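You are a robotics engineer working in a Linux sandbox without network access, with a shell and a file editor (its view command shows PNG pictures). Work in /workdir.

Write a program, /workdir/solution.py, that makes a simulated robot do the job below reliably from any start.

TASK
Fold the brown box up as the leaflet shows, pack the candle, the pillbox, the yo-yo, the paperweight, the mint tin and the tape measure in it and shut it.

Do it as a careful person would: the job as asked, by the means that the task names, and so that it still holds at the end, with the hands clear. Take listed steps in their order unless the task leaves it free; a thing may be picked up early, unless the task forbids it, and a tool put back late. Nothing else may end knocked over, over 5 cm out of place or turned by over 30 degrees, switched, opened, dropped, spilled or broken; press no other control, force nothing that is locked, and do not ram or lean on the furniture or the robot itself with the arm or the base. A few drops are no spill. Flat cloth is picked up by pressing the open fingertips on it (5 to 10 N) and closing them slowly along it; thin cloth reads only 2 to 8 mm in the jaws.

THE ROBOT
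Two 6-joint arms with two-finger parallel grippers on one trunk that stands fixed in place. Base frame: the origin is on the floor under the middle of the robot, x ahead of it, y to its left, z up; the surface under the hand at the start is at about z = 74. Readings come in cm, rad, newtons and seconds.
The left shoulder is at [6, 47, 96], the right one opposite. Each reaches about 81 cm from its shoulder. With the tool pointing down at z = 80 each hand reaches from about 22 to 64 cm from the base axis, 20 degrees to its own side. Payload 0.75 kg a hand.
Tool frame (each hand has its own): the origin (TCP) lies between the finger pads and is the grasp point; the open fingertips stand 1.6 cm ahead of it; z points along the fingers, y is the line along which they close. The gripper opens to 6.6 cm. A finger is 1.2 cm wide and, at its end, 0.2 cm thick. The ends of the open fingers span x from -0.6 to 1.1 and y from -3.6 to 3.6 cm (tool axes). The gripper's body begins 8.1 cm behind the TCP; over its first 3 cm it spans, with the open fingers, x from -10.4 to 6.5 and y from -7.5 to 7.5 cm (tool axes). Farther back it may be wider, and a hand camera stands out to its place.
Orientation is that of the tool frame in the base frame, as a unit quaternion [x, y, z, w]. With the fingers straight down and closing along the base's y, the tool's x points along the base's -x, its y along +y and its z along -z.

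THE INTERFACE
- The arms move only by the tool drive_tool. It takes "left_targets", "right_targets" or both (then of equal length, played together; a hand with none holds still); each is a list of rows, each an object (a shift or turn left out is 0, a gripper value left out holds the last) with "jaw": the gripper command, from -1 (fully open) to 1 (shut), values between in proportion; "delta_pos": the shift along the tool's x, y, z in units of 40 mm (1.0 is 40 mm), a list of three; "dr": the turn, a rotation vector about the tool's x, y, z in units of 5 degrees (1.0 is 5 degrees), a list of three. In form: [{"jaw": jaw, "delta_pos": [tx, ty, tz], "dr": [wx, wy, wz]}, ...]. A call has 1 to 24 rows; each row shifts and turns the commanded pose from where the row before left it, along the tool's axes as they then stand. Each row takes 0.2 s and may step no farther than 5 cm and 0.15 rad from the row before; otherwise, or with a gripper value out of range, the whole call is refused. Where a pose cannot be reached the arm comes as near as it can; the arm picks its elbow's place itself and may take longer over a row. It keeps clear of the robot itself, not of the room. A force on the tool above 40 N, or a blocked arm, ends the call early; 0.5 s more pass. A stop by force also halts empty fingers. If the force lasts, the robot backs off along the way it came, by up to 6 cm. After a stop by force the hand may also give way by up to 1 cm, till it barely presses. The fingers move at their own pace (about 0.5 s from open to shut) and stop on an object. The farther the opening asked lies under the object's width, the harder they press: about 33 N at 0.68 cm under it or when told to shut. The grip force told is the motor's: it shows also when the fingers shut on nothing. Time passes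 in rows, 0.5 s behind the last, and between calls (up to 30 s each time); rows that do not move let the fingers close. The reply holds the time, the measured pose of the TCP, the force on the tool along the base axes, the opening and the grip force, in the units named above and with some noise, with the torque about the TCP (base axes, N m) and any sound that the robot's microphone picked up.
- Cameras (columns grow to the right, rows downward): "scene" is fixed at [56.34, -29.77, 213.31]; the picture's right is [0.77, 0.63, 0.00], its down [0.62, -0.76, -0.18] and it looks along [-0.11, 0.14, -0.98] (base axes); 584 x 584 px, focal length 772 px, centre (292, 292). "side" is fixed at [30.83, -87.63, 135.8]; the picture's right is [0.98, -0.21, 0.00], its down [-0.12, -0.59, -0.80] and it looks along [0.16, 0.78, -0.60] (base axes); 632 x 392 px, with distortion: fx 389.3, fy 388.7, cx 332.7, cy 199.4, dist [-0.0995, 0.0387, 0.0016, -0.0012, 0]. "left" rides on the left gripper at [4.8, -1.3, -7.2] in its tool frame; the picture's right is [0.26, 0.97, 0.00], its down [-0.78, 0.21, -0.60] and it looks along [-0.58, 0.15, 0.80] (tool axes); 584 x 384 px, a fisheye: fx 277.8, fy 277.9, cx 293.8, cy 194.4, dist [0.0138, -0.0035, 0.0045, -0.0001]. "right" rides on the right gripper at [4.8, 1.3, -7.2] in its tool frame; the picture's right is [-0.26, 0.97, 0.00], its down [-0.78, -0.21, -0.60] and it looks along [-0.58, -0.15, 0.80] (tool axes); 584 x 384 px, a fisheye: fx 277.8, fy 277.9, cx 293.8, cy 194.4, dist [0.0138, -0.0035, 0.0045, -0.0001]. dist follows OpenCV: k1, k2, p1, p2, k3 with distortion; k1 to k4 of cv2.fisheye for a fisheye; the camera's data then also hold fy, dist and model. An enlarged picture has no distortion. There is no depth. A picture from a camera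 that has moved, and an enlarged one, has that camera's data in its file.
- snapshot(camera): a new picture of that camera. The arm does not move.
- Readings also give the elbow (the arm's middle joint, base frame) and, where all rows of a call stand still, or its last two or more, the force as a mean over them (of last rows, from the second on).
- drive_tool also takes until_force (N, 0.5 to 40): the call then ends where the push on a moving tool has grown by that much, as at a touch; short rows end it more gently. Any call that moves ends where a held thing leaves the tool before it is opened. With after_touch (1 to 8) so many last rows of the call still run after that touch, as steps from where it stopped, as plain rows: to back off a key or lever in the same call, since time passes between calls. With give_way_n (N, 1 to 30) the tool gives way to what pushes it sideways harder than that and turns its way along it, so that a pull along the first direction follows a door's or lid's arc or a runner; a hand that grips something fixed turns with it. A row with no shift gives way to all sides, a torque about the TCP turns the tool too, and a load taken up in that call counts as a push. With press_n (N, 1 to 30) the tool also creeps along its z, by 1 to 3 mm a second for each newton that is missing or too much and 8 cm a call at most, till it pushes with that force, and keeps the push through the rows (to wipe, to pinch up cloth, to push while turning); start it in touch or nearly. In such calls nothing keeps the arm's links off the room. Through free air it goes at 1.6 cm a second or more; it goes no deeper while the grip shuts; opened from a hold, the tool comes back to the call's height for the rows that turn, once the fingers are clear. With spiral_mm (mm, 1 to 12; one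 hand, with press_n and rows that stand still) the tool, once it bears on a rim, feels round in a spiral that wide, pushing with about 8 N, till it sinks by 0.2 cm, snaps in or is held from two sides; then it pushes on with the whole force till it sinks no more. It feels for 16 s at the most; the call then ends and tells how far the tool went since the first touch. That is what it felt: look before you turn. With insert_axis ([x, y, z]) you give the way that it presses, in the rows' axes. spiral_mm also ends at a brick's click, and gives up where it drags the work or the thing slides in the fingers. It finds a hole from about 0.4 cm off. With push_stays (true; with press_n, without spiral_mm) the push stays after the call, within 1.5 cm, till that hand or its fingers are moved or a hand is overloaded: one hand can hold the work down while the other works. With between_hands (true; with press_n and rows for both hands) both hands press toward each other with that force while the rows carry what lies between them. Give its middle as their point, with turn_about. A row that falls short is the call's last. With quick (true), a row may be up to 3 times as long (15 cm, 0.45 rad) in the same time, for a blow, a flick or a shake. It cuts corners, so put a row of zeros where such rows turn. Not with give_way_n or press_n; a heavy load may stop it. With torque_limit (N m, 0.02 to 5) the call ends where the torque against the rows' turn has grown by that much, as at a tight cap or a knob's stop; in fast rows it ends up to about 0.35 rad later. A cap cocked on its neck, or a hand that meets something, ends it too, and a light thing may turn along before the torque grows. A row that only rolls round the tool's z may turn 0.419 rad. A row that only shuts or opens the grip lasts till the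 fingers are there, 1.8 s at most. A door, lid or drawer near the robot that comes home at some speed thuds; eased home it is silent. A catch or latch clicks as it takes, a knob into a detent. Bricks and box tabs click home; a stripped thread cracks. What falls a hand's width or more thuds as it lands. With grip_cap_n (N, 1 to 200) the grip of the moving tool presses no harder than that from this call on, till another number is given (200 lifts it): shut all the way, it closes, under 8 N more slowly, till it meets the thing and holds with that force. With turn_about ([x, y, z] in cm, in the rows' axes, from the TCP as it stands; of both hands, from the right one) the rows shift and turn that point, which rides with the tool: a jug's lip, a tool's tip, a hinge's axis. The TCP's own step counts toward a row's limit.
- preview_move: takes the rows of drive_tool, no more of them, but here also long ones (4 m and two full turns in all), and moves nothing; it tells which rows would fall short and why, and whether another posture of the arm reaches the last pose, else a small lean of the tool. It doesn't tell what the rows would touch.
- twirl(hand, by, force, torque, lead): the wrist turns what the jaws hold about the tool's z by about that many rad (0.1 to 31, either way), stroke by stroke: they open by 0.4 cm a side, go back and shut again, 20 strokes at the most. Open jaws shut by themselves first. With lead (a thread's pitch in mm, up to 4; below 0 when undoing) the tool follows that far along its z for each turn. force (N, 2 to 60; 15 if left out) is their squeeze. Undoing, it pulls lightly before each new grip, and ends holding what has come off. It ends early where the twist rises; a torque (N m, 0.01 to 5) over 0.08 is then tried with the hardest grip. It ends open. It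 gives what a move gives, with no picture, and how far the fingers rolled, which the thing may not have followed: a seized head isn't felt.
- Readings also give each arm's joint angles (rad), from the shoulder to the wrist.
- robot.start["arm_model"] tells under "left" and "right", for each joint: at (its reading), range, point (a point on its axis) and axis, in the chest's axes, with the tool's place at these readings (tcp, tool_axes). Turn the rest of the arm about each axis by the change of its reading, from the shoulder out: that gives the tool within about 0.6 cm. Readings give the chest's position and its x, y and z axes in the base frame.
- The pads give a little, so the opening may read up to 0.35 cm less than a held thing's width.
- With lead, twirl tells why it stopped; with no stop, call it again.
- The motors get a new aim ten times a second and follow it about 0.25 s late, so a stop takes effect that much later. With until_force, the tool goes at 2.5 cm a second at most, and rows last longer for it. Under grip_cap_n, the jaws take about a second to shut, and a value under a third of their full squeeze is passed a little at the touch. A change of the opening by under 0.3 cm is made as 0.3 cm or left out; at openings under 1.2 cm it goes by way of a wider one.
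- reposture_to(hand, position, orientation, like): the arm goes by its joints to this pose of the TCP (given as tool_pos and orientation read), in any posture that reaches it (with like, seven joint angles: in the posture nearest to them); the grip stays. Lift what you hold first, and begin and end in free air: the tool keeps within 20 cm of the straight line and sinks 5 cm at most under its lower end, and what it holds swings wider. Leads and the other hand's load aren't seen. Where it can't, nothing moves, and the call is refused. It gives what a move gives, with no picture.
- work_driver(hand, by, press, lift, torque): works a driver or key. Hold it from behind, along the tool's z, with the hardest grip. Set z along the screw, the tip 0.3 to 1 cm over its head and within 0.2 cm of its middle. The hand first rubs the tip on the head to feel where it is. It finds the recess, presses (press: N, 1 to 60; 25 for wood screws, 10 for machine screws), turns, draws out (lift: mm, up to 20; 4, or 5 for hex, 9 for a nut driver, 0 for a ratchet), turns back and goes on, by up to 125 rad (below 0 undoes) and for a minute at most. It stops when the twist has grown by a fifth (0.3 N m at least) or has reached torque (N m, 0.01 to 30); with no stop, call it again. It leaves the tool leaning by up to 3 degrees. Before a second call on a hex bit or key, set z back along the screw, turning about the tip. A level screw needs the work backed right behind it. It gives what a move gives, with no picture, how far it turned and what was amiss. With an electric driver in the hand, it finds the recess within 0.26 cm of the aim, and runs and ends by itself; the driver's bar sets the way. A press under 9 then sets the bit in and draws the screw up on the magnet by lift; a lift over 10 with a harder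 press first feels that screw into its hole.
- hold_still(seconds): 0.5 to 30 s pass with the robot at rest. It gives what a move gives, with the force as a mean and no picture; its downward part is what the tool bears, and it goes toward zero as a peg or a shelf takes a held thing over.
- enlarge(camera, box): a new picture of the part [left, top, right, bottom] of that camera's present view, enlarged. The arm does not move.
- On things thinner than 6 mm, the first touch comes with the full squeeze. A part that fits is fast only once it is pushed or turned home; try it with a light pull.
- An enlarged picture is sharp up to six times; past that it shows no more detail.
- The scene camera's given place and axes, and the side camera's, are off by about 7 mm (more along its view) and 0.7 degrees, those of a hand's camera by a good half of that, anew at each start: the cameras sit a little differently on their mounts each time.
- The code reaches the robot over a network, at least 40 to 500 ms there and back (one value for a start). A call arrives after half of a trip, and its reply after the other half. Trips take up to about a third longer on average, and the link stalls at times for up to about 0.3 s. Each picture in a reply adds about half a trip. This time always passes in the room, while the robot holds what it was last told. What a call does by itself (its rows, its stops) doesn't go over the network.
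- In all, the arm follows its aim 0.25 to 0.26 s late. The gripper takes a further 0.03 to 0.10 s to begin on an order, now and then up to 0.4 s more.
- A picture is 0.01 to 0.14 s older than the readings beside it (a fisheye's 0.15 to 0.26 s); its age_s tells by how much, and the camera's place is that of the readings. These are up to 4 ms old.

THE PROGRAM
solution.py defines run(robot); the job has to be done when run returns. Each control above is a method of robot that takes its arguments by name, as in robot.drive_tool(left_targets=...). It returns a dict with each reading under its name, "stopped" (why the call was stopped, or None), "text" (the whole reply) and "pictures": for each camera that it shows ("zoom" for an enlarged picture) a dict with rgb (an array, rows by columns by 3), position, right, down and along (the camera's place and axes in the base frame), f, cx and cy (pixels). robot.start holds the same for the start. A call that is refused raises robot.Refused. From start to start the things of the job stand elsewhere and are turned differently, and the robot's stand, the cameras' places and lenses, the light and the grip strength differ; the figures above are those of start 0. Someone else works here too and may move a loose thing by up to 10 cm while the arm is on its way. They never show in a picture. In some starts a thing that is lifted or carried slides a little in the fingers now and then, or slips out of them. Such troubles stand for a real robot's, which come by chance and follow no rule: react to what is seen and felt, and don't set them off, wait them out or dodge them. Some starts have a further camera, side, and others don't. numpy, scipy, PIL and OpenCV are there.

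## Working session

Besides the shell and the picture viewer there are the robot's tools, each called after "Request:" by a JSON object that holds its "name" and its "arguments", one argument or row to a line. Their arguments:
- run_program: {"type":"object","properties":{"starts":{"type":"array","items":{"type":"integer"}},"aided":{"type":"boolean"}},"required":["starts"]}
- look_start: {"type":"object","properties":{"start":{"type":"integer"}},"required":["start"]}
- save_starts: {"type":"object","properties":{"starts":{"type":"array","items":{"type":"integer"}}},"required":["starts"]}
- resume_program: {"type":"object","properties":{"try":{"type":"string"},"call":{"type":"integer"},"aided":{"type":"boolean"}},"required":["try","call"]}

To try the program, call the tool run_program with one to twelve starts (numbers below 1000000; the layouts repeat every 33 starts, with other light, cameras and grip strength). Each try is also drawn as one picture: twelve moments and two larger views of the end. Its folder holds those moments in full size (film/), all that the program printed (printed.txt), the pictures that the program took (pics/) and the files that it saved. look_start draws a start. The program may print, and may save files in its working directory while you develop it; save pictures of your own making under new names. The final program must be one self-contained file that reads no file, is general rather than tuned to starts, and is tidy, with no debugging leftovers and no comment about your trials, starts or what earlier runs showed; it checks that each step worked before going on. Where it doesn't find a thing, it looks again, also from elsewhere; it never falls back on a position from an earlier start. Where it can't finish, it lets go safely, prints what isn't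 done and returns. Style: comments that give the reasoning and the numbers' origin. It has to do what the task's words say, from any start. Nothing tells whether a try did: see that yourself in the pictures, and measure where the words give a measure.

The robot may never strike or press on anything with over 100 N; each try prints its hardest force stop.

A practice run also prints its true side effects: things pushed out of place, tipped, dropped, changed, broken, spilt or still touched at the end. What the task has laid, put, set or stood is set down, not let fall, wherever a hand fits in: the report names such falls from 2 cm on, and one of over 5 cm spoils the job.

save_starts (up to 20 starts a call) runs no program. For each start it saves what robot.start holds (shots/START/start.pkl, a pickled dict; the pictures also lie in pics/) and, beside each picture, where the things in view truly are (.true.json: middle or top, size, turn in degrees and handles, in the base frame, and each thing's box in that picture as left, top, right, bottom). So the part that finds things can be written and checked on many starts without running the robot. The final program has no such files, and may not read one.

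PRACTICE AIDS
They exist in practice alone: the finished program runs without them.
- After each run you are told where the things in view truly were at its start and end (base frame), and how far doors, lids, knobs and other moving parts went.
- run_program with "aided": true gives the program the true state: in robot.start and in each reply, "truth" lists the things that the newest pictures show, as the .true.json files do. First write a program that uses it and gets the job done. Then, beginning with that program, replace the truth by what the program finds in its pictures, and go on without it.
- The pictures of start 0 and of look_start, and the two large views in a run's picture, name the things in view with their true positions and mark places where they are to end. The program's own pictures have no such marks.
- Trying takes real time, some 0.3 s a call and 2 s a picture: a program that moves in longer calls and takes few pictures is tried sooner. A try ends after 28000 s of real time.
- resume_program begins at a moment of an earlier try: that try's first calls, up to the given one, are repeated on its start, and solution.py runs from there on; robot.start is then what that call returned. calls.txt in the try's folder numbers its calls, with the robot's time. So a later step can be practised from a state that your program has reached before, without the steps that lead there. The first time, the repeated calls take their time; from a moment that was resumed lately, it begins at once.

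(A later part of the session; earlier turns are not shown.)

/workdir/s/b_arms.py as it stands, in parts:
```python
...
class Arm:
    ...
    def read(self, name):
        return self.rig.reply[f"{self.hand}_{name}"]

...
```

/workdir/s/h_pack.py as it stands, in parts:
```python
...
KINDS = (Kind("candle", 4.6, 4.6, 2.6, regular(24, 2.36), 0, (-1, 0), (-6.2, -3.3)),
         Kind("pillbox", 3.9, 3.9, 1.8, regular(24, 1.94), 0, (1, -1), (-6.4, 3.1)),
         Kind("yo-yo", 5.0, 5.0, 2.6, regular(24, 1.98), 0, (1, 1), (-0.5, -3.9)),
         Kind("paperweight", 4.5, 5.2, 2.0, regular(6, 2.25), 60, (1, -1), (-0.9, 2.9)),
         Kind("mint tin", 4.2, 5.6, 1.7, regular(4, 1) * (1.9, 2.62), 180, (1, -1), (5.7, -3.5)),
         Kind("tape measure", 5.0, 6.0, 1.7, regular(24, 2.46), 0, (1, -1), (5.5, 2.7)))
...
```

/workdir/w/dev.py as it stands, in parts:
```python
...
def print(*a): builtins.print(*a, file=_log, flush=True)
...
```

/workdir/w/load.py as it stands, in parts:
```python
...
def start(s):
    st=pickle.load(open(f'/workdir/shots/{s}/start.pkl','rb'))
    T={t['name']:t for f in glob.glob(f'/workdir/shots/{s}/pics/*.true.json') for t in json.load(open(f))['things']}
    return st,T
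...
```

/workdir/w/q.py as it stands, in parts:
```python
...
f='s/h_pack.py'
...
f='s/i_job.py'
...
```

```bash
cd /workdir; cat w/load.py; cat > w/t41.py <<'EOF'
exec(open("/workdir/w/ld2.py").read())
for n in range(33):
    T=start(n)[1]; b=T['brown box']; f=lambda k:(np.round(T[k]['centre'][:2]),T[k].get('yaw')) if k in T else None
    o=[k for k in T if not k.startswith('brown box') and k not in [x.name for x in KINDS]+['blue kit board','box leaflet']]
    print(n,np.round(b['centre'][:2]),b['yaw']%360-180,'board',f('blue kit board'),'leaf',f('box leaflet'),o)
EOF
python3 w/t41.py; cat s/a_geo.py
```

```text
import pickle,json,glob,sys,time,os
for f in sorted(glob.glob('/workdir/s/*.py')): exec(compile(open(f).read(),f,'exec'))
sys.path.insert(0,'/workdir/w'); from mont import mont
np.set_printoptions(precision=2,suppress=True,linewidth=200)
def bodies_of(r): return np.concatenate([body_of(h,vec(*r[h+'_joint angles'])[[0,1,3,4,5,6]],r[h+'_width']) for h in('right','left')])
def start(s):
    st=pickle.load(open(f'/workdir/shots/{s}/start.pkl','rb'))
    T={t['name']:t for f in glob.glob(f'/workdir/shots/{s}/pics/*.true.json') for t in json.load(open(f))['things']}
    return st,T
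def draw(cam,box,scale=1):
    im=cv2.resize(np.ascontiguousarray(cam.image[...,::-1]).astype(np.uint8),None,fx=scale,fy=scale); L=Lines(cam,box)
    for u,p,s in zip(L.pixels,L.polarity,L.support(1)):
        cv2.circle(im,tuple(int(k) for k in((u+.5)*scale-.5)*16),10,((0,255,0) if p else(255,255,0)) if s>.45 else ((0,0,255) if p else(255,0,255)),-1,shift=4)
    return im
def rec(f):
    d=pickle.load(open(f,'rb')); k=d['cam']; d['c']=Camera(k['raw'],k['bodies']).placed(k['p'],k['R']); d['b']=Box(*d['box']); k=d.get('slant'); d['s']=k and Camera(k['raw'],k['bodies']).placed(k['p'],k['R']); return d
0 [ 41. -15.] 8.0 board (array([43., 18.]), -90.0) leaf None []
1 [ 44. -13.] -3.0 board (array([43., 20.]), 95.0) leaf None []
2 [44. -8.] -10.0 board None leaf None []
3 [ 27. -35.] -53.0 board None leaf None []
4 [ 40. -19.] 20.0 board (array([43., 13.]), -84.0) leaf None []
5 [ 40. -12.] 11.0 board (array([43., 18.]), -89.0) leaf None []
6 [ 44. -16.] 23.0 board (array([44., 19.]), -98.0) leaf None ['towel basket', 'dishtowel']
7 [ 40. -10.] -10.0 board (array([44., 21.]), -92.0) leaf None ['towel basket', 'dishtowel']
8 [ 46. -14.] 1.0 board (array([44., 19.]), -88.0) leaf None []
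9 [42. -8.] -30.0 board None leaf None []
10 [ 46. -13.] -32.0 board (array([43., 18.]), -88.0) leaf None []
11 [ 43. -26.] -29.0 board (array([44., 11.]), -88.0) leaf None []
12 [ 41. -27.] 17.0 board (array([53., 10.]), -81.0) leaf None []
13 [ 32. -13.] -1.0 board None leaf None []
14 [46. -8.] -2.0 board (array([44., 24.]), -90.0) leaf None []
15 [ 47. -22.] 4.0 board (array([42., 18.]), -176.0) leaf None []
16 [41. -9.] -16.0 board None leaf None []
17 [44. -6.] -9.0 board (array([36., 32.]), 176.0) leaf None []
18 [ 47. -24.] 15.0 board (array([49.,  9.]), -88.0) leaf None []
19 [ 44. -23.] 8.0 board (array([41., 16.]), 172.0) leaf None []
20 [43. -1.] -2.0 board None leaf None []
21 [ 46. -15.] -30.0 board (array([44., 22.]), 0.0) leaf None []
22 [ 42. -16.] 26.0 board (array([43., 19.]), -92.0) leaf None []
23 [ 42. -18.] -24.0 board (array([40., 14.]), -98.0) leaf None []
24 [44. -7.] 9.0 board (array([59., 25.]), 90.0) leaf None []
25 [ 42. -15.] -18.0 board (array([40., 22.]), -91.0) leaf None []
26 [ 47. -15.] -5.0 board (array([43., 20.]), 179.0) leaf None []
27 [44. -3.] -13.0 board None leaf None []
28 [ 43. -14.] 11.0 board (array([44., 18.]), -86.0) leaf None []
29 [ 48. -18.] -11.0 board (array([43., 13.]), -87.0) leaf None []
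30 [ 35. -15.] -33.0 board (array([42., 17.]), 90.0) leaf None []
31 [47. -9.] 20.0 board None leaf None []
32 [40. -3.] -12.0 board None leaf None []
"""Fold a roll-end mailer box from its flat blank, pack six things in it and shut it.

Lengths are in cm, forces in N, angles in degrees unless they are joint angles or named as radians.

The job follows the leaflet: side walls, ears, front wall, inner wall into its slots, lid wings and tuck,
back wall; then the things go in and the lid is shut. Every step runs in a loop of look, check, act, so a
step that did not take, or a thing that was moved, is simply met again from what the pictures show.

Two facts shape all the folding. The creases are stiffer than the blank is heavy, so a flap only folds
while something holds the card beside its crease. And a crease springs back to about 0.55 of the angle it
was bent to, less 5 degrees, so a flap that has to stand upright is first bent nearly double.
"""
import contextlib
import copy
import re
from typing import NamedTuple, Optional

import cv2
import numpy as np
from scipy.optimize import least_squares
from scipy.spatial import cKDTree
from scipy.spatial.transform import Rotation

# ------------------------------------------------------------------------------------------------ geometry

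X, Y, UP = np.eye(3)
TABLE = 74.0    # height of the table top in the base frame
TIP = 1.75      # from the TCP to where the fingertips bear on a surface
WIDE = 6.6      # the gripper's full opening


def vec(*values):
    return np.array(values, float)


def unit(v):
    return v / np.linalg.norm(v, axis=-1, keepdims=True)


def sin(degrees):
    return np.sin(np.radians(degrees))


def cos(degrees):
    return np.cos(np.radians(degrees))


def spin(rotation_vector):
    return Rotation.from_rotvec(rotation_vector).as_matrix()


def rotation_vector(matrix):
    return Rotation.from_matrix(matrix).as_rotvec()


def turn(axis, degrees):
    """Rotation matrix, or a stack of them for an array of angles."""
    return spin(np.multiply.outer(np.radians(degrees), axis))


class Pose(NamedTuple):
    """Place and axes of the tool, with the opening to ask for there (None keeps the last)."""
    p: np.ndarray
    R: np.ndarray
    opening: Optional[float] = None

    def shifted(self, by):
        return self._replace(p=self.p + by)

    def turned(self, rotation, about):
        return self._replace(p=about + rotation @ (self.p - about), R=rotation @ self.R)

    def pitched(self, degrees, about):
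        """Leant about the closing line, which leaves the pads' planes as they are."""
        return self.turned(turn(self.R[:, 1], degrees), about)

    def opened(self, opening):
        return self._replace(opening=opening)

    @property
    def tips(self):
        """The point midway between the fingertips."""
        return self.p + self.R[:, 2] * TIP


def hand_at(tips, along, across, opening=None):
    """The pose whose fingers point `along`, close along `across` and end either side of `tips`."""
    return Pose(tips - along * TIP, np.c_[np.cross(across, along), across, along], opening)


def straddle(tip, out, roll, width, sign, opening=None):
    """One fingertip on `tip`, the other `width` away in the direction `out` raised by `roll`.

    `sign` picks between the two hand orientations that do this."""
    across = out * cos(roll) + UP * sin(roll)
    return hand_at(tip + across * width / 2, out * sin(roll) - UP * cos(roll), sign * across, opening)


def straddle_outer(tip, out, roll, width, sign, opening=None):
    """As `straddle`, but `tip` is the place of the outer fingertip."""
    return straddle(tip - (out * cos(roll) + UP * sin(roll)) * width, out, roll, width, sign, opening)


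# ----------------------------------------------------------------------------------------------- arm model
# Link lengths and joint ranges are those of robot.start["arm_model"]; the arms mirror each other.

SIDE = {"right": 1, "left": -1}
UPPER_ARM, FOREARM, HAND = vec(6, 0, 30), 30.0, 19.97
JOINT_RANGE = np.array([[-3.05, 3.05], [-1.81, 1.22], [0.04, 3.1], [-3.05, 3.05], [-1.83, 2.19],
                        [-3.05, 3.05]])
# Radians that each joint yields per N m; the drives are soft enough to press by aiming past a surface.
SOFTNESS = vec(6, 2.5, 2.5, 10, 14, 40) / 1000
# Radians that each joint hangs below its aim when the upper arm, the forearm or the hand stands out level.
DROOP = np.array([[0, 0, 0], [12.7, 12.3, 1.75], [0, 4.8, 0.7], [0, 0, 4.6], [0, 0, 4.6], [0, 0, 0]]) / 1000
# Radians by which friction leaves each joint short of its aim; the shoulder's share grows with its load.
DEAD_BAND, DEAD_BAND_PER_SAG = vec(2.2, 3, 6.5, 1.9, 3.4, 2.6) / 1000, vec(0, 0.54, 0, 0, 0, 0)
# Points on the hand's outline in tool axes: fingers, finger rail, hand camera and the larger camera housing.
HAND_OUTLINE = np.array([(x, s * y, z) for s in (1, -1) for x, y, z in (
    (0.3, 3.5, 1.6), (0, 4.8, -1.4), (0, 5.4, -2.8), (0, 6, -4.4), (2.5, 7.5, -7.3), (-2.5, 7.5, -7.3),
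    (6.2, 2, -6.6), (-10.7, 2.5, -9))])


def shoulder(hand):
    return vec(6, -47 * SIDE[hand], 96)


def linkage(hand, q):
    """Tool place and axes at these joint angles, with a point on each joint's axis and its direction."""
    mirror = SIDE[hand]
    p, R, points, axes = shoulder(hand), np.eye(3), [], []
    links = (0 * UP, UPPER_ARM, FOREARM * UP, 0 * UP, 0 * UP, HAND * UP)
    for angle, axis, link in zip(q, (mirror * UP, Y, Y, mirror * UP, Y, mirror * UP), links):
        points.append(p)
        axes.append(R @ axis)
        R = R @ spin(axis * angle)
        p = p + R @ link
    return p, R, np.array(points), np.array(axes)


def forward(hand, q):
    return Pose(*linkage(hand, q)[:2])


def inverse(hand, p, R):
    """Elbow-up joint angles for one pose or for arrays of poses; NaN where the arm is too short."""
    wrist = p - R[..., 2] * HAND - shoulder(hand)
    out = np.hypot(wrist[..., 0], wrist[..., 1])
    upper, kink = np.linalg.norm(UPPER_ARM), np.arctan2(UPPER_ARM[0], UPPER_ARM[2])
    with np.errstate(invalid="ignore"):
        elbow = np.arccos((out ** 2 + wrist[..., 2] ** 2 - upper ** 2 - FOREARM ** 2) / (2 * upper * FOREARM))
    heading = np.arctan2(wrist[..., 1], wrist[..., 0])
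    lift = np.arctan2(out, wrist[..., 2]) - np.arctan2(FOREARM * np.sin(elbow), upper + FOREARM * np.cos(elbow))
    ch, sh, cp, sp = np.cos(heading), np.sin(heading), np.cos(lift + elbow), np.sin(lift + elbow)
    forearm = np.stack([np.stack([ch * cp, sh * cp, -sp], -1), np.stack([-sh, ch, 0 * ch], -1),
                        np.stack([ch * sp, sh * sp, cp], -1)], -2)
    M, mirror = forearm @ R, SIDE[hand]
    return np.stack([mirror * heading, lift - kink, elbow + kink, mirror * np.arctan2(M[..., 1, 2], M[..., 0, 2]),
                     np.arccos(np.clip(M[..., 2, 2], -1, 1)),
                     mirror * np.arctan2(M[..., 2, 1], -M[..., 2, 0])], -1)


def body_of(hand, q, opening=WIDE):
    """Balls, as rows of centre and radius, that cover the arm and its hand."""
    p, R, points, _ = linkage(hand, q)
    links = [(*(a + (b - a) * k), 6.0) for a, b in ((points[1], points[2]), (points[2], points[4]))
             for k in np.linspace(0, 1, 7)]
    fingers = [(0.3, s * (opening / 2 + 0.27 * k), TIP - k, 0.9 + 0.3 * k) for s in (1, -1)
               for k in (0, 1, 2.2, 3.6, 5.2)]
    balls = np.array(fingers + [(0, 5, -9, 4), (0, -5, -9, 4), (0, 0, -13, 7), (-7.5, 0, -12, 5), (5, 0, -8, 2.5)])
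    return np.r_[links, np.c_[p + balls[:, :3] @ R.T, balls[:, 3]]]


def hidden_by(balls, eye, points):
    """Which of the points the balls hide from the eye."""
    centres, radii = balls[:, :3] - eye, balls[:, 3]
    squares = (centres ** 2).sum(1)
    along = unit(points - eye) @ centres.T
    return ((along > 0) & (squares - along ** 2 < radii ** 2) & (squares > (radii + 2) ** 2)).any(-1)


def gap_between(balls, others):
    return (np.linalg.norm(balls[:, None, :3] - others[:, :3], axis=-1) - balls[:, None, 3] - others[:, 3]).min()


def outline_of(p, R):
    return p[..., None, :] + HAND_OUTLINE @ np.swapaxes(R, -1, -2)


def ease(hand, p, R):
    """How much room, roughly in cm, the arm has to spare at these poses; below 0 it cannot work there.

    It keeps off the stretched elbow, the straight wrist, the joints' ends (the shoulder needs some travel
    left to press with) and the robot's own platform, which the robot refuses to come nearer than x = 18."""
    q = inverse(hand, p, R)
    stretch = 60.0 - np.linalg.norm(p - R[..., 2] * HAND - shoulder(hand), axis=-1)
    body = outline_of(p, R)
    platform = (body[..., 0] - np.where(body[..., 2] < 86, 19.3, 16)).min(-1)
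    joints = np.minimum.reduce([(1.15 - q[..., 1]) * 25, (q[..., 4] - 0.27) * 12, (2.1 - q[..., 4]) * 12,
                                (2.9 - abs(q[..., 3])) * 12, (2.95 - abs(q[..., 5])) * 12])
    return np.fmin(np.minimum(stretch, platform), joints)


def wrist_ease(q):
    """As `ease`, for how near the wrist comes to straight between poses; it would have to spin round there."""
    bend = q[..., 4] * np.exp(1j * q[..., 3])
    way = np.roll(bend, -1, -1) - bend
    way[..., -1] = 0
    share = np.clip(-(bend * way.conj()).real / (abs(way) ** 2 + 1e-9), 0, 1)
    return (abs(bend + share * way).min(-1) - 0.27) * 12


def reaches(hand, poses, spare=0.0):
    return ease(hand, np.array([k.p for k in poses]), np.array([k.R for k in poses])).min() >= spare


def eased(hand, pose, about=None, spare=0.0):
    """The pose leant toward the shoulder, about the fingertips, just as far as it takes to reach it."""
    axis = unit(np.cross(pose.p - shoulder(hand), UP))
    leant = [pose.turned(turn(axis, k), pose.tips if about is None else about) for k in range(45)]
    room = ease(hand, np.array([k.p for k in leant]), np.array([k.R for k in leant]))
    return leant[np.argmax(np.minimum(room, spare))]


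def sag_of(hand, q):
    """How far the arm's own weight turns each joint from its aim."""
    _, R, points, axes = linkage(hand, q)
    return np.cross(axes, DROOP @ unit(np.array([points[2] - points[1], points[4] - points[2], R[:, 2]]))) @ -UP
```

Request:
{"name": "run_program", "arguments": {
  "starts": [161,162,163,164,165,166,167,169,170,171,172,173]
}}

```text
start 161: the program ran to its end; ended at 1930 s after 946 calls; force stops 0; side effects: none; picture: runs/111_start161/film.png
truly, at the start (base frame, cm): brown box middle [47.7, -18.3, 74.1], turned 169.0 degrees; candle middle [33.9, 17.0, 76.2], turned -87.0 degrees; brown box inside top [47.7, -18.4, 74.3], turned 169.0 degrees; pillbox middle [34.4, 8.1, 75.8], turned -87.0 degrees; yo-yo middle [42.9, 17.5, 76.2], turned -87.0 degrees; paperweight middle [43.4, 8.5, 75.9], turned -87.0 degrees; mint tin middle [51.9, 18.0, 75.7], turned -87.0 degrees; tape measure middle [52.1, 9.0, 75.7], turned -87.0 degrees; blue kit board middle [43.1, 13.0, 74.4], turned -87.0 degrees; brown box right front ear middle [37.6, -5.0, 74.1], turned to -0.0 degrees (shut 90.0, open 0.0); brown box right side middle [35.5, -16.0, 74.1], turned to 0.0 degrees (shut 90.0, open 0.0); towel basket middle [63.5, 44.0, 77.5], turned -90.0 degrees; dishtowel middle [66.2, 42.7, 76.5], its own corners [[66.6, 55.6, 74.5], [59.3, 41.8, 74.7], [72.2, 31.1, 74.5], [72.6, 44.0, 76.1]], 22% lying open; brown box right back ear middle [33.6, -26.7, 74.1], turned to 0.0 degrees (shut 90.0, open 0.0); brown box front wall middle [49.7, -7.5, 74.1], turned to -0.0 degrees (shut 90.0, open 0.0); brown box wall top middle [50.2, -5.0, 74.1], turned to -0.0 degrees (shut 90.0, open 0.0)
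truly, at the end (base frame, cm): brown box middle [35.2, -12.2, 74.1], turned 180.0 degrees; candle middle [29.1, -15.4, 75.6], turned -102.0 degrees; brown box inside top [35.2, -12.4, 74.3], turned 180.0 degrees; pillbox middle [28.7, -9.1, 75.2], turned -150.0 degrees; yo-yo middle [34.4, -16.3, 75.6], turned 4.0 degrees; paperweight middle [34.4, -9.3, 75.3], turned -60.0 degrees; mint tin middle [40.8, -15.3, 75.1], turned -92.0 degrees; tape measure middle [40.4, -9.2, 75.2], turned -117.0 degrees; brown box back wall middle [35.2, -21.0, 76.4], turned to 87.1 degrees (shut 90.0, open 0.0); brown box right back ear middle [27.5, -20.5, 76.4], turned to 89.3 degrees (shut 90.0, open 0.0); brown box left back ear middle [42.8, -20.6, 76.4], turned to 89.3 degrees (shut 90.0, open 0.0); brown box lid middle [35.2, -12.9, 78.9], turned to 91.3 degrees (shut 90.0, open 0.0); brown box right lid wing middle [25.6, -12.5, 77.1], turned to 92.2 degrees (shut 90.0, open 0.0); blue kit board middle [43.1, 13.0, 74.4], turned -87.0 degrees; brown box right side middle [25.0, -12.2, 76.4], turned to 89.3 degrees (shut 90.0, open 0.0); brown box left lid wing middle [44.9, -12.7, 77.1], turned to 89.4 degrees (shut 90.0, open 0.0)
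truly, parts that move: brown box right front ear turns from 90 (shut) to 0 (open) degrees: -0 at the start, -27.9 to 132.8 on the way, 89.6 at the end; brown box right side turns from 90 (shut) to 0 (open) degrees: 0 at the start, 0 to 146.5 on the way, 89.3 at the end; brown box right back ear turns from 90 (shut) to 0 (open) degrees: 0 at the start, -27.9 to 172 on the way, 89.3 at the end; brown box front wall turns from 90 (shut) to 0 (open) degrees: -0 at the start, -0.1 to 90.7 on the way, 89.4 at the end; brown box wall top turns from 90 (shut) to 0 (open) degrees: -0 at the start, -0.1 to 98.4 on the way, 80.7 at the end; brown box lid turns from 90 (shut) to 0 (open) degrees: 0 at the start, -1.1 to 92.7 on the way, 91.3 at the end; brown box back wall turns from 90 (shut) to 0 (open) degrees: -0 at the start, -0.9 to 90.7 on the way, 87.1 at the end; brown box right lid wing turns from 90 (shut) to 0 (open) degrees: 0 at the start, 0 to 164.7 on the way, 92.2 at the end

start 162: the program ran to its end; ended at 1938 s after 1110 calls; force stops 2, the hardest at 40 N; side effects: none; picture: runs/111_start162/film.png
truly, at the start (base frame, cm): brown box middle [35.0, -14.8, 74.1], turned 147.0 degrees; candle middle [51.2, 12.1, 76.2], turned 90.0 degrees; brown box inside top [34.9, -15.0, 74.3], turned 147.0 degrees; pillbox middle [51.2, 21.1, 75.8], turned 90.0 degrees; yo-yo middle [42.2, 12.1, 76.2], turned 90.0 degrees; paperweight middle [42.2, 21.1, 75.9], turned 90.0 degrees; mint tin middle [33.2, 12.1, 75.7], turned 90.0 degrees; tape measure middle [33.4, 21.1, 75.7], turned 90.0 degrees; brown box front wall middle [41.0, -5.7, 74.1], turned to -0.0 degrees (shut 90.0, open 0.0); brown box left side middle [45.4, -21.6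, 74.1], turned to 0.0 degrees (shut 90.0, open 0.0); brown box wall top middle [42.5, -3.5, 74.1], turned to -0.0 degrees (shut 90.0, open 0.0); brown box left front ear middle [51.5, -12.3, 74.1], turned to -0.0 degrees (shut 90.0, open 0.0); brown box inner wall middle [43.9, -1.4, 74.1], turned to -0.0 degrees (shut 90.0, open 0.0); brown box back wall middle [29.0, -23.9, 74.1], turned to -0.0 degrees (shut 90.0, open 0.0); brown box right side middle [24.7, -8.0, 74.1], turned to 0.0 degrees (shut 90.0, open 0.0); brown box left back ear middle [39.4, -30.7, 74.1], turned to 0.0 degrees (shut 90.0, open 0.0)
truly, at the end (base frame, cm): brown box middle [36.0, -9.9, 74.1], turned -171.0 degrees; candle middle [30.5, -13.9, 75.6], turned 37.0 degrees; brown box inside top [36.1, -10.1, 74.3], turned -171.0 degrees; pillbox middle [29.1, -7.8, 75.2], turned 83.0 degrees; yo-yo middle [36.1, -13.7, 75.6], turned 127.0 degrees; paperweight middle [34.9, -7.2, 75.3], turned 9.0 degrees; mint tin middle [42.1, -12.4, 75.1], turned 99.0 degrees; tape measure middle [41.4, -6.5, 75.2], turned 39.0 degrees; brown box right back ear middle [29.8, -19.3, 76.4], turned to 90.8 degrees (shut 90.0, open 0.0); brown box back wall middle [37.4, -18.6, 76.4], turned to 87.4 degrees (shut 90.0, open 0.0); brown box right lid wing middle [26.6, -11.8, 76.9], turned to 92.4 degrees (shut 90.0, open 0.0); brown box lid middle [36.1, -10.6, 78.6], turned to 92.7 degrees (shut 90.0, open 0.0); brown box right side middle [26.0, -11.5, 76.4], turned to 89.3 degrees (shut 90.0, open 0.0); blue kit board middle [42.5, 17.5, 74.4], turned 90.0 degrees; brown box left back ear middle [44.9, -16.9, 76.4], turned to 90.9 degrees (shut 90.0, open 0.0); brown box right front ear middle [27.5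, -2.8, 76.4], turned to 89.6 degrees (shut 90.0, open 0.0)
truly, parts that move: brown box front wall turns from 90 (shut) to 0 (open) degrees: -0 at the start, -0.1 to 90.7 on the way, 89.4 at the end; brown box left side turns from 90 (shut) to 0 (open) degrees: 0 at the start, 0 to 142 on the way, 89.3 at the end; brown box wall top turns from 90 (shut) to 0 (open) degrees: -0 at the start, -0 to 98.4 on the way, 80.6 at the end; brown box left front ear turns from 90 (shut) to 0 (open) degrees: -0 at the start, -11.4 to 121.7 on the way, 89.6 at the end; brown box inner wall turns from 90 (shut) to 0 (open) degrees: -0 at the start, -0.5 to 109.1 on the way, 98.3 at the end; brown box back wall turns from 90 (shut) to 0 (open) degrees: -0 at the start, -1.8 to 90.8 on the way, 87.4 at the end; brown box right side turns from 90 (shut) to 0 (open) degrees: 0 at the start, 0 to 141.8 on the way, 89.3 at the end; brown box left back ear turns from 90 (shut) to 0 (open) degrees: 0 at the start, -11.6 to 172 on the way, 90.9 at the end

start 163: the program ran to its end; ended at 1910 s after 1069 calls; force stops 2, the hardest at 40 N; side effects: none; picture: runs/111_start163/film.png
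truly, at the start (base frame, cm): brown box middle [47.0, -8.6, 74.1], turned -160.0 degrees; candle middle [39.7, 28.4, 76.2], turned -91.0 degrees; brown box inside top [47.1, -8.7, 74.3], turned -160.0 degrees; pillbox middle [39.5, 19.4, 75.8], turned -91.0 degrees; yo-yo middle [48.7, 28.2, 76.2], turned -91.0 degrees; paperweight middle [48.5, 19.2, 75.9], turned -91.0 degrees; mint tin middle [57.7, 28.0, 75.7], turned -91.0 degrees; tape measure middle [57.2, 19.0, 75.7], turned -91.0 degrees; brown box right front ear middle [31.6, -2.2, 74.1], turned to -0.0 degrees (shut 90.0, open 0.0); brown box right side middle [35.3, -12.7, 74.1], turned to 0.0 degrees (shut 90.0, open 0.0); brown box front wall middle [43.4, 1.7, 74.1], turned to -0.0 degrees (shut 90.0, open 0.0); brown box wall top middle [42.5, 4.2, 74.1], turned to -0.0 degrees (shut 90.0, open 0.0); brown box inner wall middle [41.6, 6.6, 74.1], turned to 0.0 degrees (shut 90.0, open 0.0); brown box right back ear middle [39.0, -23.0, 74.1], turned to 0.0 degrees (shut 90.0, open 0.0); blue kit board middle [48.6, 23.7, 74.4], turned -91.0 degrees; brown box back wall middle [50.7, -18.9, 74.1], turned to -0.0 degrees (shut 90.0, open 0.0)
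truly, at the end (base frame, cm): brown box middle [41.0, -8.8, 74.1], turned -177.0 degrees; candle middle [35.0, -12.1, 75.6], turned -139.0 degrees; brown box inside top [41.0, -9.0, 74.3], turned -177.0 degrees; pillbox middle [34.3, -6.0, 75.2], turned -104.0 degrees; yo-yo middle [40.5, -12.6, 75.6], turned -59.0 degrees; paperweight middle [39.7, -5.9, 75.3], turned -57.0 degrees; mint tin middle [46.9, -11.9, 75.1], turned -87.0 degrees; tape measure middle [46.2, -5.8, 75.2], turned -59.0 degrees; brown box right back ear middle [33.8, -17.6, 76.4], turned to 89.5 degrees (shut 90.0, open 0.0); brown box back wall middle [41.5, -17.6, 76.4], turned to 86.8 degrees (shut 90.0, open 0.0); brown box lid middle [41.0, -9.6, 79.3], turned to 88.8 degrees (shut 90.0, open 0.0); brown box left back ear middle [49.1, -16.7, 76.4], turned to 89.3 degrees (shut 90.0, open 0.0); brown box right lid wing middle [31.3, -9.7, 77.6], turned to 89.8 degrees (shut 90.0, open 0.0); blue kit board middle [48.6, 23.7, 74.4], turned -91.0 degrees; brown box right side middle [30.8, -9.4, 76.4], turned to 89.2 degrees (shut 90.0, open 0.0); brown box right front ear middle [33.2, -0.9, 76.4], turned to 89.6 degrees (shut 90.0, open 0.0)
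truly, parts that move: brown box right front ear turns from 90 (shut) to 0 (open) degrees: -0 at the start, -25 to 126.5 on the way, 89.6 at the end; brown box right side turns from 90 (shut) to 0 (open) degrees: 0 at the start, 0 to 145.4 on the way, 89.2 at the end; brown box front wall turns from 90 (shut) to 0 (open) degrees: -0 at the start, -0.2 to 90.7 on the way, 89.4 at the end; brown box wall top turns from 90 (shut) to 0 (open) degrees: -0 at the start, -0 to 98.5 on the way, 81 at the end; brown box inner wall turns from 90 (shut) to 0 (open) degrees: 0 at the start, -0.9 to 108.9 on the way, 98 at the end; brown box right back ear turns from 90 (shut) to 0 (open) degrees: 0 at the start, -25 to 172 on the way, 89.5 at the end; brown box back wall turns from 90 (shut) to 0 (open) degrees: -0 at the start, -1.2 to 90.7 on the way, 86.8 at the end; brown box right lid wing turns from 90 (shut) to 0 (open) degrees: 0 at the start, 0 to 158.9 on the way, 89.8 at the end

start 164: the program ran to its end; ended at 1178 s after 602 calls; force stops 1, the hardest at 40 N; side effects: favour box lid is still touched; picture: runs/111_start164/film.png
truly, at the start (base frame, cm): brown box middle [40.2, -3.3, 74.1], turned 168.0 degrees; candle middle [30.2, 22.5, 76.2], turned -8.0 degrees; brown box inside top [40.2, -3.5, 74.3], turned 168.0 degrees; pillbox middle [39.1, 21.3, 75.8], turned -8.0 degrees; yo-yo middle [31.4, 31.4, 76.2], turned -8.0 degrees; paperweight middle [40.4, 30.2, 75.9], turned -8.0 degrees; mint tin middle [32.7, 40.3, 75.7], turned -8.0 degrees; tape measure middle [41.6, 38.8, 75.7], turned -8.0 degrees; brown box right side middle [28.1, -0.8, 74.1], turned to 0.0 degrees (shut 90.0, open 0.0); brown box right front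 ear middle [30.4, 10.2, 74.1], turned to -0.0 degrees (shut 90.0, open 0.0); brown box front wall middle [42.5, 7.4, 74.1], turned to -0.0 degrees (shut 90.0, open 0.0); brown box right back ear middle [25.8, -11.4, 74.1], turned to 0.0 degrees (shut 90.0, open 0.0); brown box wall top middle [43.0, 9.9, 74.1], turned to -0.0 degrees (shut 90.0, open 0.0); brown box inner wall middle [43.5, 12.4, 74.1], turned to 0.0 degrees (shut 90.0, open 0.0); blue kit board middle [35.9, 30.8, 74.4], turned -8.0 degrees; brown box back wall middle [38.0, -14.0, 74.1], turned to -0.0 degrees (shut 90.0, open 0.0)
truly, at the end (base frame, cm): brown box middle [37.5, -37.8, 108.7], turned 135.0 degrees; candle middle [30.2, 22.5, 76.2], turned -8.0 degrees; brown box inside top [37.4, -38.0, 108.7], turned 135.0 degrees; pillbox middle [39.1, 21.3, 75.8], turned -8.0 degrees; yo-yo middle [31.5, 31.4, 76.2], turned -8.0 degrees; paperweight middle [40.4, 30.2, 75.9], turned -8.0 degrees; mint tin middle [32.7, 40.4, 75.7], turned -8.0 degrees; tape measure middle [41.6, 38.9, 75.7], turned -8.0 degrees; brown box right lid wing middle [32.0, -52.5, 90.8], turned to 87.8 degrees (shut 90.0, open 0.0); brown box lid middle [37.9, -56.1, 97.9], turned to -2.4 degrees (shut 90.0, open 0.0); brown box lid flap middle [38.4, -64.6, 92.7], turned to 0.9 degrees (shut 90.0, open 0.0); brown box right back ear middle [31.8, -42.9, 98.9], turned to 65.6 degrees (shut 90.0, open 0.0); brown box back wall middle [37.4, -47.3, 103.3], turned to -2.0 degrees (shut 90.0, open 0.0); brown box left lid wing middle [40.7, -61.2, 105.8], turned to 90.4 degrees (shut 90.0, open 0.0); brown box left back ear middle [38.8, -50.0, 111.1], turned to 63.3 degrees (shut 90.0, open 0.0); blue kit board middle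 [35.9, 30.8, 74.4], turned -8.0 degrees
truly, parts that move: brown box right side turns from 90 (shut) to 0 (open) degrees: 0 at the start, 0 to 143.6 on the way, 88.9 at the end; brown box right front ear turns from 90 (shut) to 0 (open) degrees: -0 at the start, -21.5 to 124.8 on the way, 89.6 at the end; brown box front wall turns from 90 (shut) to 0 (open) degrees: -0 at the start, -0.3 to 90.7 on the way, 89.4 at the end; brown box right back ear turns from 90 (shut) to 0 (open) degrees: 0 at the start, -21.5 to 131.2 on the way, 65.6 at the end; brown box wall top turns from 90 (shut) to 0 (open) degrees: -0 at the start, -0 to 98.4 on the way, 80.8 at the end; brown box inner wall turns from 90 (shut) to 0 (open) degrees: 0 at the start, -0.4 to 108.3 on the way, 98.2 at the end; brown box back wall turns from 90 (shut) to 0 (open) degrees: -0 at the start, -2.4 to 0.2 on the way, -2 at the end; brown box left lid wing turns from 90 (shut) to 0 (open) degrees: 0 at the start, 0 to 161.7 on the way, 90.4 at the end

start 165: the program ran to its end; ended at 1858 s after 1028 calls; force stops 0; side effects: none; picture: runs/111_start165/film.png
truly, at the start (base frame, cm): brown box middle [41.4, -15.2, 74.1], turned -172.0 degrees; candle middle [34.2, 22.2, 76.2], turned -90.0 degrees; brown box inside top [41.5, -15.3, 74.3], turned -172.0 degrees; pillbox middle [34.2, 13.2, 75.8], turned -90.0 degrees; yo-yo middle [43.2, 22.1, 76.2], turned -90.0 degrees; paperweight middle [43.2, 13.1, 75.9], turned -90.0 degrees; mint tin middle [52.2, 22.1, 75.7], turned -90.0 degrees; tape measure middle [51.9, 13.1, 75.7], turned -90.0 degrees; brown box right front ear middle [27.7, -5.7, 74.1], turned to -0.0 degrees (shut 90.0, open 0.0); brown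 box front wall middle [40.0, -4.3, 74.1], turned to -0.0 degrees (shut 90.0, open 0.0); brown box right side middle [29.1, -16.8, 74.1], turned to 0.0 degrees (shut 90.0, open 0.0); brown box wall top middle [39.7, -1.8, 74.1], turned to -0.0 degrees (shut 90.0, open 0.0); brown box inner wall middle [39.3, 0.8, 74.1], turned to 0.0 degrees (shut 90.0, open 0.0); blue kit board middle [43.2, 17.6, 74.4], turned -90.0 degrees; brown box right back ear middle [30.6, -27.6, 74.1], turned to 0.0 degrees (shut 90.0, open 0.0); brown box back wall middle [42.9, -26.0, 74.1], turned to -0.0 degrees (shut 90.0, open 0.0)
truly, at the end (base frame, cm): brown box middle [39.1, -11.7, 74.1], turned -176.0 degrees; candle middle [33.1, -15.6, 75.6], turned -38.0 degrees; brown box inside top [39.1, -11.9, 74.3], turned -176.0 degrees; pillbox middle [32.7, -9.8, 75.2], turned -130.0 degrees; yo-yo middle [39.1, -15.6, 75.6], turned -130.0 degrees; paperweight middle [38.3, -9.0, 75.3], turned -177.0 degrees; mint tin middle [45.1, -14.9, 75.1], turned 95.0 degrees; tape measure middle [44.1, -8.6, 75.2], turned -87.0 degrees; brown box right back ear middle [32.1, -20.6, 76.3], turned to 89.4 degrees (shut 90.0, open 0.0); brown box back wall middle [39.7, -20.4, 76.4], turned to 87.3 degrees (shut 90.0, open 0.0); brown box left back ear middle [47.3, -19.4, 76.4], turned to 89.3 degrees (shut 90.0, open 0.0); brown box lid middle [39.1, -12.4, 78.6], turned to 93.4 degrees (shut 90.0, open 0.0); blue kit board middle [43.2, 17.7, 74.4], turned -90.0 degrees; brown box right lid wing middle [29.5, -12.8, 76.8], turned to 92.5 degrees (shut 90.0, open 0.0); brown box right side middle [29.0, -12.5, 76.4], turned to 91.1 degrees (shut 90.0, open 0.0); brown box left lid wing middle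 [48.6, -11.4, 76.8], turned to 94.0 degrees (shut 90.0, open 0.0)
truly, parts that move: brown box right front ear turns from 90 (shut) to 0 (open) degrees: -0 at the start, -67.5 to 135 on the way, 89.6 at the end; brown box front wall turns from 90 (shut) to 0 (open) degrees: -0 at the start, -0.1 to 90.7 on the way, 89.4 at the end; brown box right side turns from 90 (shut) to 0 (open) degrees: 0 at the start, 0 to 157.5 on the way, 91.1 at the end; brown box wall top turns from 90 (shut) to 0 (open) degrees: -0 at the start, -0 to 98.3 on the way, 80.7 at the end; brown box inner wall turns from 90 (shut) to 0 (open) degrees: 0 at the start, -0.5 to 108.9 on the way, 98.2 at the end; brown box right back ear turns from 90 (shut) to 0 (open) degrees: 0 at the start, -67.5 to 172 on the way, 89.4 at the end; brown box back wall turns from 90 (shut) to 0 (open) degrees: -0 at the start, -1.1 to 90.6 on the way, 87.3 at the end; brown box lid turns from 90 (shut) to 0 (open) degrees: 0 at the start, -0.9 to 93.4 on the way, 93.4 at the end

start 166: the program ran to its end; ended at 2324 s after 1298 calls; force stops 2, the hardest at 44 N; side effects: none; picture: runs/111_start166/film.png
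truly, at the start (base frame, cm): brown box middle [44.0, -12.8, 74.1], turned 177.0 degrees; candle middle [52.3, 16.7, 76.2], turned 95.0 degrees; brown box inside top [43.9, -13.0, 74.3], turned 177.0 degrees; pillbox middle [51.5, 25.7, 75.8], turned 95.0 degrees; yo-yo middle [43.3, 15.9, 76.2], turned 95.0 degrees; paperweight middle [42.5, 24.9, 75.9], turned 95.0 degrees; mint tin middle [34.3, 15.1, 75.7], turned 95.0 degrees; tape measure middle [33.8, 24.1, 75.7], turned 95.0 degrees; blue kit board middle [42.9, 20.4, 74.4], turned 95.0 degrees; brown box right front ear middle [32.2, -0.9, 74.1], turned to -0.0 degrees (shut 90.0, open 0.0); brown box right side middle [31.6, -12.1, 74.1], turned to 0.0 degrees (shut 90.0, open 0.0); towel basket middle [63.5, 49.0, 77.5], turned -90.0 degrees; dishtowel middle [66.2, 47.7, 76.5], its own corners [[66.5, 60.6, 74.5], [59.3, 46.8, 74.7], [72.2, 36.2, 74.5], [72.5, 49.0, 76.1]], 22% lying open; brown box front wall middle [44.6, -1.9, 74.1], turned to -0.0 degrees (shut 90.0, open 0.0); brown box wall top middle [44.7, 0.7, 74.1], turned to -0.0 degrees (shut 90.0, open 0.0); brown box inner wall middle [44.9, 3.2, 74.1], turned to 0.0 degrees (shut 90.0, open 0.0)
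truly, at the end (base frame, cm): brown box middle [38.0, -11.4, 74.1], turned -173.0 degrees; candle middle [32.3, -15.2, 75.6], turned 43.0 degrees; brown box inside top [38.0, -11.6, 74.3], turned -173.0 degrees; pillbox middle [31.1, -9.1, 75.2], turned 43.0 degrees; yo-yo middle [38.3, -15.3, 75.6], turned 44.0 degrees; paperweight middle [36.9, -8.5, 75.3], turned 7.0 degrees; mint tin middle [43.9, -13.9, 75.1], turned 97.0 degrees; tape measure middle [43.1, -7.9, 75.2], turned 55.0 degrees; brown box right back ear middle [31.6, -20.6, 76.4], turned to 89.6 degrees (shut 90.0, open 0.0); brown box back wall middle [39.1, -20.1, 76.4], turned to 87.1 degrees (shut 90.0, open 0.0); blue kit board middle [42.9, 20.4, 74.4], turned 95.0 degrees; brown box lid middle [38.1, -12.1, 78.8], turned to 91.5 degrees (shut 90.0, open 0.0); brown box left back ear middle [46.6, -18.7, 76.4], turned to 89.3 degrees (shut 90.0, open 0.0); brown box right lid wing middle [28.5, -13.0, 77.1], turned to 91.8 degrees (shut 90.0, open 0.0); brown box right side middle [27.9, -12.7, 76.4], turned to 90.8 degrees (shut 90.0, open 0.0); brown box left lid wing middle [47.5, -10.5, 77.1], turned to 94.4 degrees (shut 90.0, open 0.0)
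truly, parts that move: brown box right front ear turns from 90 (shut) to 0 (open) degrees: -0 at the start, -19.2 to 131 on the way, 89.6 at the end; brown box right side turns from 90 (shut) to 0 (open) degrees: 0 at the start, 0 to 145.3 on the way, 90.8 at the end; brown box front wall turns from 90 (shut) to 0 (open) degrees: -0 at the start, -0.4 to 92.5 on the way, 89.4 at the end; brown box wall top turns from 90 (shut) to 0 (open) degrees: -0 at the start, -0 to 98 on the way, 80.6 at the end; brown box inner wall turns from 90 (shut) to 0 (open) degrees: 0 at the start, -0.8 to 108.9 on the way, 98.4 at the end; brown box lid turns from 90 (shut) to 0 (open) degrees: 0 at the start, -1.2 to 93.2 on the way, 91.5 at the end; brown box back wall turns from 90 (shut) to 0 (open) degrees: -0 at the start, -1.4 to 90.7 on the way, 87.1 at the end; brown box left lid wing turns from 90 (shut) to 0 (open) degrees: 0 at the start, 0 to 172 on the way, 94.4 at the end

start 167: the program ran to its end; ended at 2401 s after 1399 calls; force stops 1, the hardest at 40 N; side effects: none; picture: runs/111_start167/film.png
truly, at the start (base frame, cm): brown box middle [44.5, -8.4, 74.1], turned 170.0 degrees; candle middle [66.8, 22.5, 76.2], turned 96.0 degrees; brown box inside top [44.4, -8.6, 74.3], turned 170.0 degrees; pillbox middle [65.9, 31.4, 75.8], turned 96.0 degrees; yo-yo middle [57.9, 21.5, 76.2], turned 96.0 degrees; paperweight middle [56.9, 30.5, 75.9], turned 96.0 degrees; mint tin middle [48.9, 20.6, 75.7], turned 96.0 degrees; tape measure middle [48.2, 29.5, 75.7], turned 96.0 degrees; brown box right side middle [32.2, -6.3, 74.1], turned to 0.0 degrees (shut 90.0, open 0.0); brown box right front ear middle [34.1, 4.7, 74.1], turned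 to -0.0 degrees (shut 90.0, open 0.0); brown box right back ear middle [30.5, -17.1, 74.1], turned to 0.0 degrees (shut 90.0, open 0.0); brown box front wall middle [46.3, 2.4, 74.1], turned to -0.0 degrees (shut 90.0, open 0.0); brown box wall top middle [46.7, 4.9, 74.1], turned to -0.0 degrees (shut 90.0, open 0.0); brown box inner wall middle [47.1, 7.4, 74.1], turned to 0.0 degrees (shut 90.0, open 0.0); blue kit board middle [57.4, 26.0, 74.4], turned 96.0 degrees; brown box back wall middle [42.7, -19.2, 74.1], turned to -0.0 degrees (shut 90.0, open 0.0)
truly, at the end (base frame, cm): brown box middle [39.2, -9.6, 74.1], turned -176.0 degrees; candle middle [33.0, -13.0, 75.6], turned 104.0 degrees; brown box inside top [39.2, -9.7, 74.3], turned -176.0 degrees; pillbox middle [32.5, -6.5, 75.2], turned 101.0 degrees; yo-yo middle [39.0, -13.5, 75.6], turned 103.0 degrees; paperweight middle [38.3, -6.5, 75.3], turned 4.0 degrees; mint tin middle [44.9, -12.7, 75.1], turned 95.0 degrees; tape measure middle [45.0, -6.4, 75.2], turned 97.0 degrees; brown box right back ear middle [32.1, -18.4, 76.4], turned to 89.3 degrees (shut 90.0, open 0.0); brown box back wall middle [39.8, -18.3, 76.4], turned to 87.0 degrees (shut 90.0, open 0.0); brown box left back ear middle [47.4, -17.3, 76.4], turned to 89.4 degrees (shut 90.0, open 0.0); brown box lid middle [39.2, -10.3, 79.0], turned to 90.8 degrees (shut 90.0, open 0.0); brown box right lid wing middle [29.7, -10.6, 77.2], turned to 94.9 degrees (shut 90.0, open 0.0); brown box right side middle [29.0, -10.3, 76.4], turned to 89.2 degrees (shut 90.0, open 0.0); brown box wall top middle [38.6, -1.2, 78.7], turned to 81.5 degrees (shut 90.0, open 0.0); brown box left lid wing middle [48.8, -9.2, 77.2], turned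 to 93.2 degrees (shut 90.0, open 0.0)
truly, parts that move: brown box right side turns from 90 (shut) to 0 (open) degrees: 0 at the start, 0 to 146.1 on the way, 89.2 at the end; brown box right front ear turns from 90 (shut) to 0 (open) degrees: -0 at the start, -22.4 to 128.8 on the way, 89.6 at the end; brown box right back ear turns from 90 (shut) to 0 (open) degrees: 0 at the start, -22.6 to 172 on the way, 89.3 at the end; brown box front wall turns from 90 (shut) to 0 (open) degrees: -0 at the start, -0.1 to 90.7 on the way, 89.4 at the end; brown box wall top turns from 90 (shut) to 0 (open) degrees: -0 at the start, -0 to 97.8 on the way, 81.5 at the end; brown box inner wall turns from 90 (shut) to 0 (open) degrees: 0 at the start, 0 to 108.8 on the way, 97.5 at the end; brown box back wall turns from 90 (shut) to 0 (open) degrees: -0 at the start, -1.2 to 90.7 on the way, 87 at the end; brown box lid turns from 90 (shut) to 0 (open) degrees: 0 at the start, -0.5 to 91.8 on the way, 90.8 at the end

start 169: the program ran to its end; ended at 1961 s after 1032 calls; force stops 1, the hardest at 40 N; side effects: none; picture: runs/111_start169/film.png
truly, at the start (base frame, cm): brown box middle [40.2, -18.7, 74.1], turned -160.0 degrees; candle middle [33.9, 16.7, 76.2], turned -84.0 degrees; brown box inside top [40.3, -18.9, 74.3], turned -160.0 degrees; pillbox middle [34.9, 7.7, 75.8], turned -84.0 degrees; yo-yo middle [42.9, 17.7, 76.2], turned -84.0 degrees; paperweight middle [43.9, 8.7, 75.9], turned -84.0 degrees; mint tin middle [51.8, 18.6, 75.7], turned -84.0 degrees; tape measure middle [52.6, 9.7, 75.7], turned -84.0 degrees; blue kit board middle [43.4, 13.2, 74.4], turned -84.0 degrees; brown box right front ear middle [24.8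, -12.4, 74.1], turned to -0.0 degrees (shut 90.0, open 0.0); brown box front wall middle [36.6, -8.4, 74.1], turned to -0.0 degrees (shut 90.0, open 0.0); brown box right side middle [28.5, -22.9, 74.1], turned to 0.0 degrees (shut 90.0, open 0.0); brown box wall top middle [35.7, -6.0, 74.1], turned to -0.0 degrees (shut 90.0, open 0.0); brown box inner wall middle [34.9, -3.6, 74.1], turned to 0.0 degrees (shut 90.0, open 0.0); brown box right back ear middle [32.2, -33.1, 74.1], turned to 0.0 degrees (shut 90.0, open 0.0); brown box back wall middle [43.9, -29.0, 74.1], turned to -0.0 degrees (shut 90.0, open 0.0)
truly, at the end (base frame, cm): brown box middle [37.9, -11.9, 74.1], turned -176.0 degrees; candle middle [31.9, -15.4, 75.6], turned -124.0 degrees; pillbox middle [31.3, -9.5, 75.2], turned -136.0 degrees; yo-yo middle [37.5, -15.9, 75.6], turned -80.0 degrees; paperweight middle [37.0, -9.2, 75.3], turned -176.0 degrees; mint tin middle [43.6, -14.6, 75.1], turned -89.0 degrees; tape measure middle [43.1, -8.5, 75.2], turned -124.0 degrees; brown box back wall middle [38.5, -20.7, 76.4], turned to 87.1 degrees (shut 90.0, open 0.0); blue kit board middle [43.4, 13.2, 74.4], turned -84.0 degrees; brown box right back ear middle [30.9, -20.8, 76.4], turned to 89.4 degrees (shut 90.0, open 0.0); brown box left back ear middle [46.1, -19.7, 76.4], turned to 89.7 degrees (shut 90.0, open 0.0); brown box lid middle [37.9, -12.6, 78.9], turned to 91.4 degrees (shut 90.0, open 0.0); brown box wall top middle [37.3, -3.6, 78.7], turned to 82.0 degrees (shut 90.0, open 0.0); brown box right lid wing middle [28.4, -13.0, 77.1], turned to 94.9 degrees (shut 90.0, open 0.0); brown box right front ear middle [30.0, -4.1, 76.4], turned to 89.6 degrees (shut 90.0,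 open 0.0); brown box front wall middle [37.2, -3.3, 76.4], turned to 89.4 degrees (shut 90.0, open 0.0)
truly, parts that move: brown box right front ear turns from 90 (shut) to 0 (open) degrees: -0 at the start, -24.9 to 129.4 on the way, 89.6 at the end; brown box front wall turns from 90 (shut) to 0 (open) degrees: -0 at the start, -0.2 to 91.4 on the way, 89.4 at the end; brown box right side turns from 90 (shut) to 0 (open) degrees: 0 at the start, 0 to 145.5 on the way, 90 at the end; brown box wall top turns from 90 (shut) to 0 (open) degrees: -0 at the start, -0 to 97.7 on the way, 82 at the end; brown box inner wall turns from 90 (shut) to 0 (open) degrees: 0 at the start, 0 to 109 on the way, 97 at the end; brown box right back ear turns from 90 (shut) to 0 (open) degrees: 0 at the start, -24.9 to 172 on the way, 89.4 at the end; brown box back wall turns from 90 (shut) to 0 (open) degrees: -0 at the start, -1.3 to 90.8 on the way, 87.1 at the end; brown box right lid wing turns from 90 (shut) to 0 (open) degrees: 0 at the start, 0 to 172 on the way, 94.9 at the end

start 170: the program ran to its end; ended at 1998 s after 1037 calls; force stops 0; side effects: none; picture: runs/111_start170/film.png
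truly, at the start (base frame, cm): brown box middle [40.5, -11.8, 74.1], turned -169.0 degrees; candle middle [34.0, 22.4, 76.2], turned -89.0 degrees; brown box inside top [40.6, -11.9, 74.3], turned -169.0 degrees; pillbox middle [34.2, 13.4, 75.8], turned -89.0 degrees; yo-yo middle [43.0, 22.6, 76.2], turned -89.0 degrees; paperweight middle [43.2, 13.6, 75.9], turned -89.0 degrees; mint tin middle [52.0, 22.8, 75.7], turned -89.0 degrees; tape measure middle [51.9, 13.8, 75.7], turned -89.0 degrees; brown box right front ear middle [26.2, -3.2, 74.1], turned to -0.0 degrees (shut 90.0, open 0.0); brown box right side middle [28.3, -14.2, 74.1], turned to 0.0 degrees (shut 90.0, open 0.0); brown box front wall middle [38.4, -1.1, 74.1], turned to -0.0 degrees (shut 90.0, open 0.0); brown box wall top middle [37.9, 1.5, 74.1], turned to -0.0 degrees (shut 90.0, open 0.0); brown box inner wall middle [37.4, 4.0, 74.1], turned to 0.0 degrees (shut 90.0, open 0.0); blue kit board middle [43.1, 18.1, 74.4], turned -89.0 degrees; brown box right back ear middle [30.4, -24.8, 74.1], turned to 0.0 degrees (shut 90.0, open 0.0); brown box back wall middle [42.6, -22.5, 74.1], turned to -0.0 degrees (shut 90.0, open 0.0)
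truly, at the end (base frame, cm): brown box middle [37.9, -11.2, 74.1], turned -174.0 degrees; candle middle [32.1, -14.8, 75.6], turned -143.0 degrees; brown box inside top [37.9, -11.3, 74.3], turned -174.0 degrees; pillbox middle [31.5, -8.7, 75.2], turned -88.0 degrees; yo-yo middle [37.6, -14.9, 75.6], turned -21.0 degrees; paperweight middle [37.2, -8.3, 75.3], turned -114.0 degrees; mint tin middle [43.8, -14.0, 75.1], turned -84.0 degrees; tape measure middle [43.3, -7.8, 75.2], turned -84.0 degrees; blue kit board middle [43.1, 18.1, 74.4], turned -89.0 degrees; brown box back wall middle [38.9, -19.9, 76.4], turned to 87.1 degrees (shut 90.0, open 0.0); brown box right back ear middle [31.3, -20.3, 76.4], turned to 89.6 degrees (shut 90.0, open 0.0); brown box left back ear middle [46.4, -18.6, 76.4], turned to 89.3 degrees (shut 90.0, open 0.0); brown box lid middle [38.0, -11.9, 78.9], turned to 91.4 degrees (shut 90.0, open 0.0); brown box right lid wing middle [28.3, -12.6, 77.1], turned to 88.4 degrees (shut 90.0, open 0.0); brown box wall top middle [37.0, -2.8, 78.7], turned to 80.6 degrees (shut 90.0, open 0.0); brown box right side middle [27.8, -12.3, 76.4], turned to 89.9 degrees (shut 90.0, open 0.0)
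truly, parts that move: brown box right front ear turns from 90 (shut) to 0 (open) degrees: -0 at the start, -30.6 to 133 on the way, 89.6 at the end; brown box right side turns from 90 (shut) to 0 (open) degrees: 0 at the start, 0 to 147.6 on the way, 89.9 at the end; brown box front wall turns from 90 (shut) to 0 (open) degrees: -0 at the start, -0.2 to 90.6 on the way, 89.4 at the end; brown box wall top turns from 90 (shut) to 0 (open) degrees: -0 at the start, -0 to 97.8 on the way, 80.6 at the end; brown box inner wall turns from 90 (shut) to 0 (open) degrees: 0 at the start, -0.1 to 109.2 on the way, 98.3 at the end; brown box right back ear turns from 90 (shut) to 0 (open) degrees: 0 at the start, -30.6 to 172 on the way, 89.6 at the end; brown box back wall turns from 90 (shut) to 0 (open) degrees: -0 at the start, -1.2 to 90.7 on the way, 87.1 at the end; brown box lid flap turns from 90 (shut) to 0 (open) degrees: 0 at the start, 0 to 136.8 on the way, 87.8 at the end

start 171: the program ran to its end; ended at 1879 s after 1032 calls; force stops 1, the hardest at 40 N; side effects: none; picture: runs/111_start171/film.png
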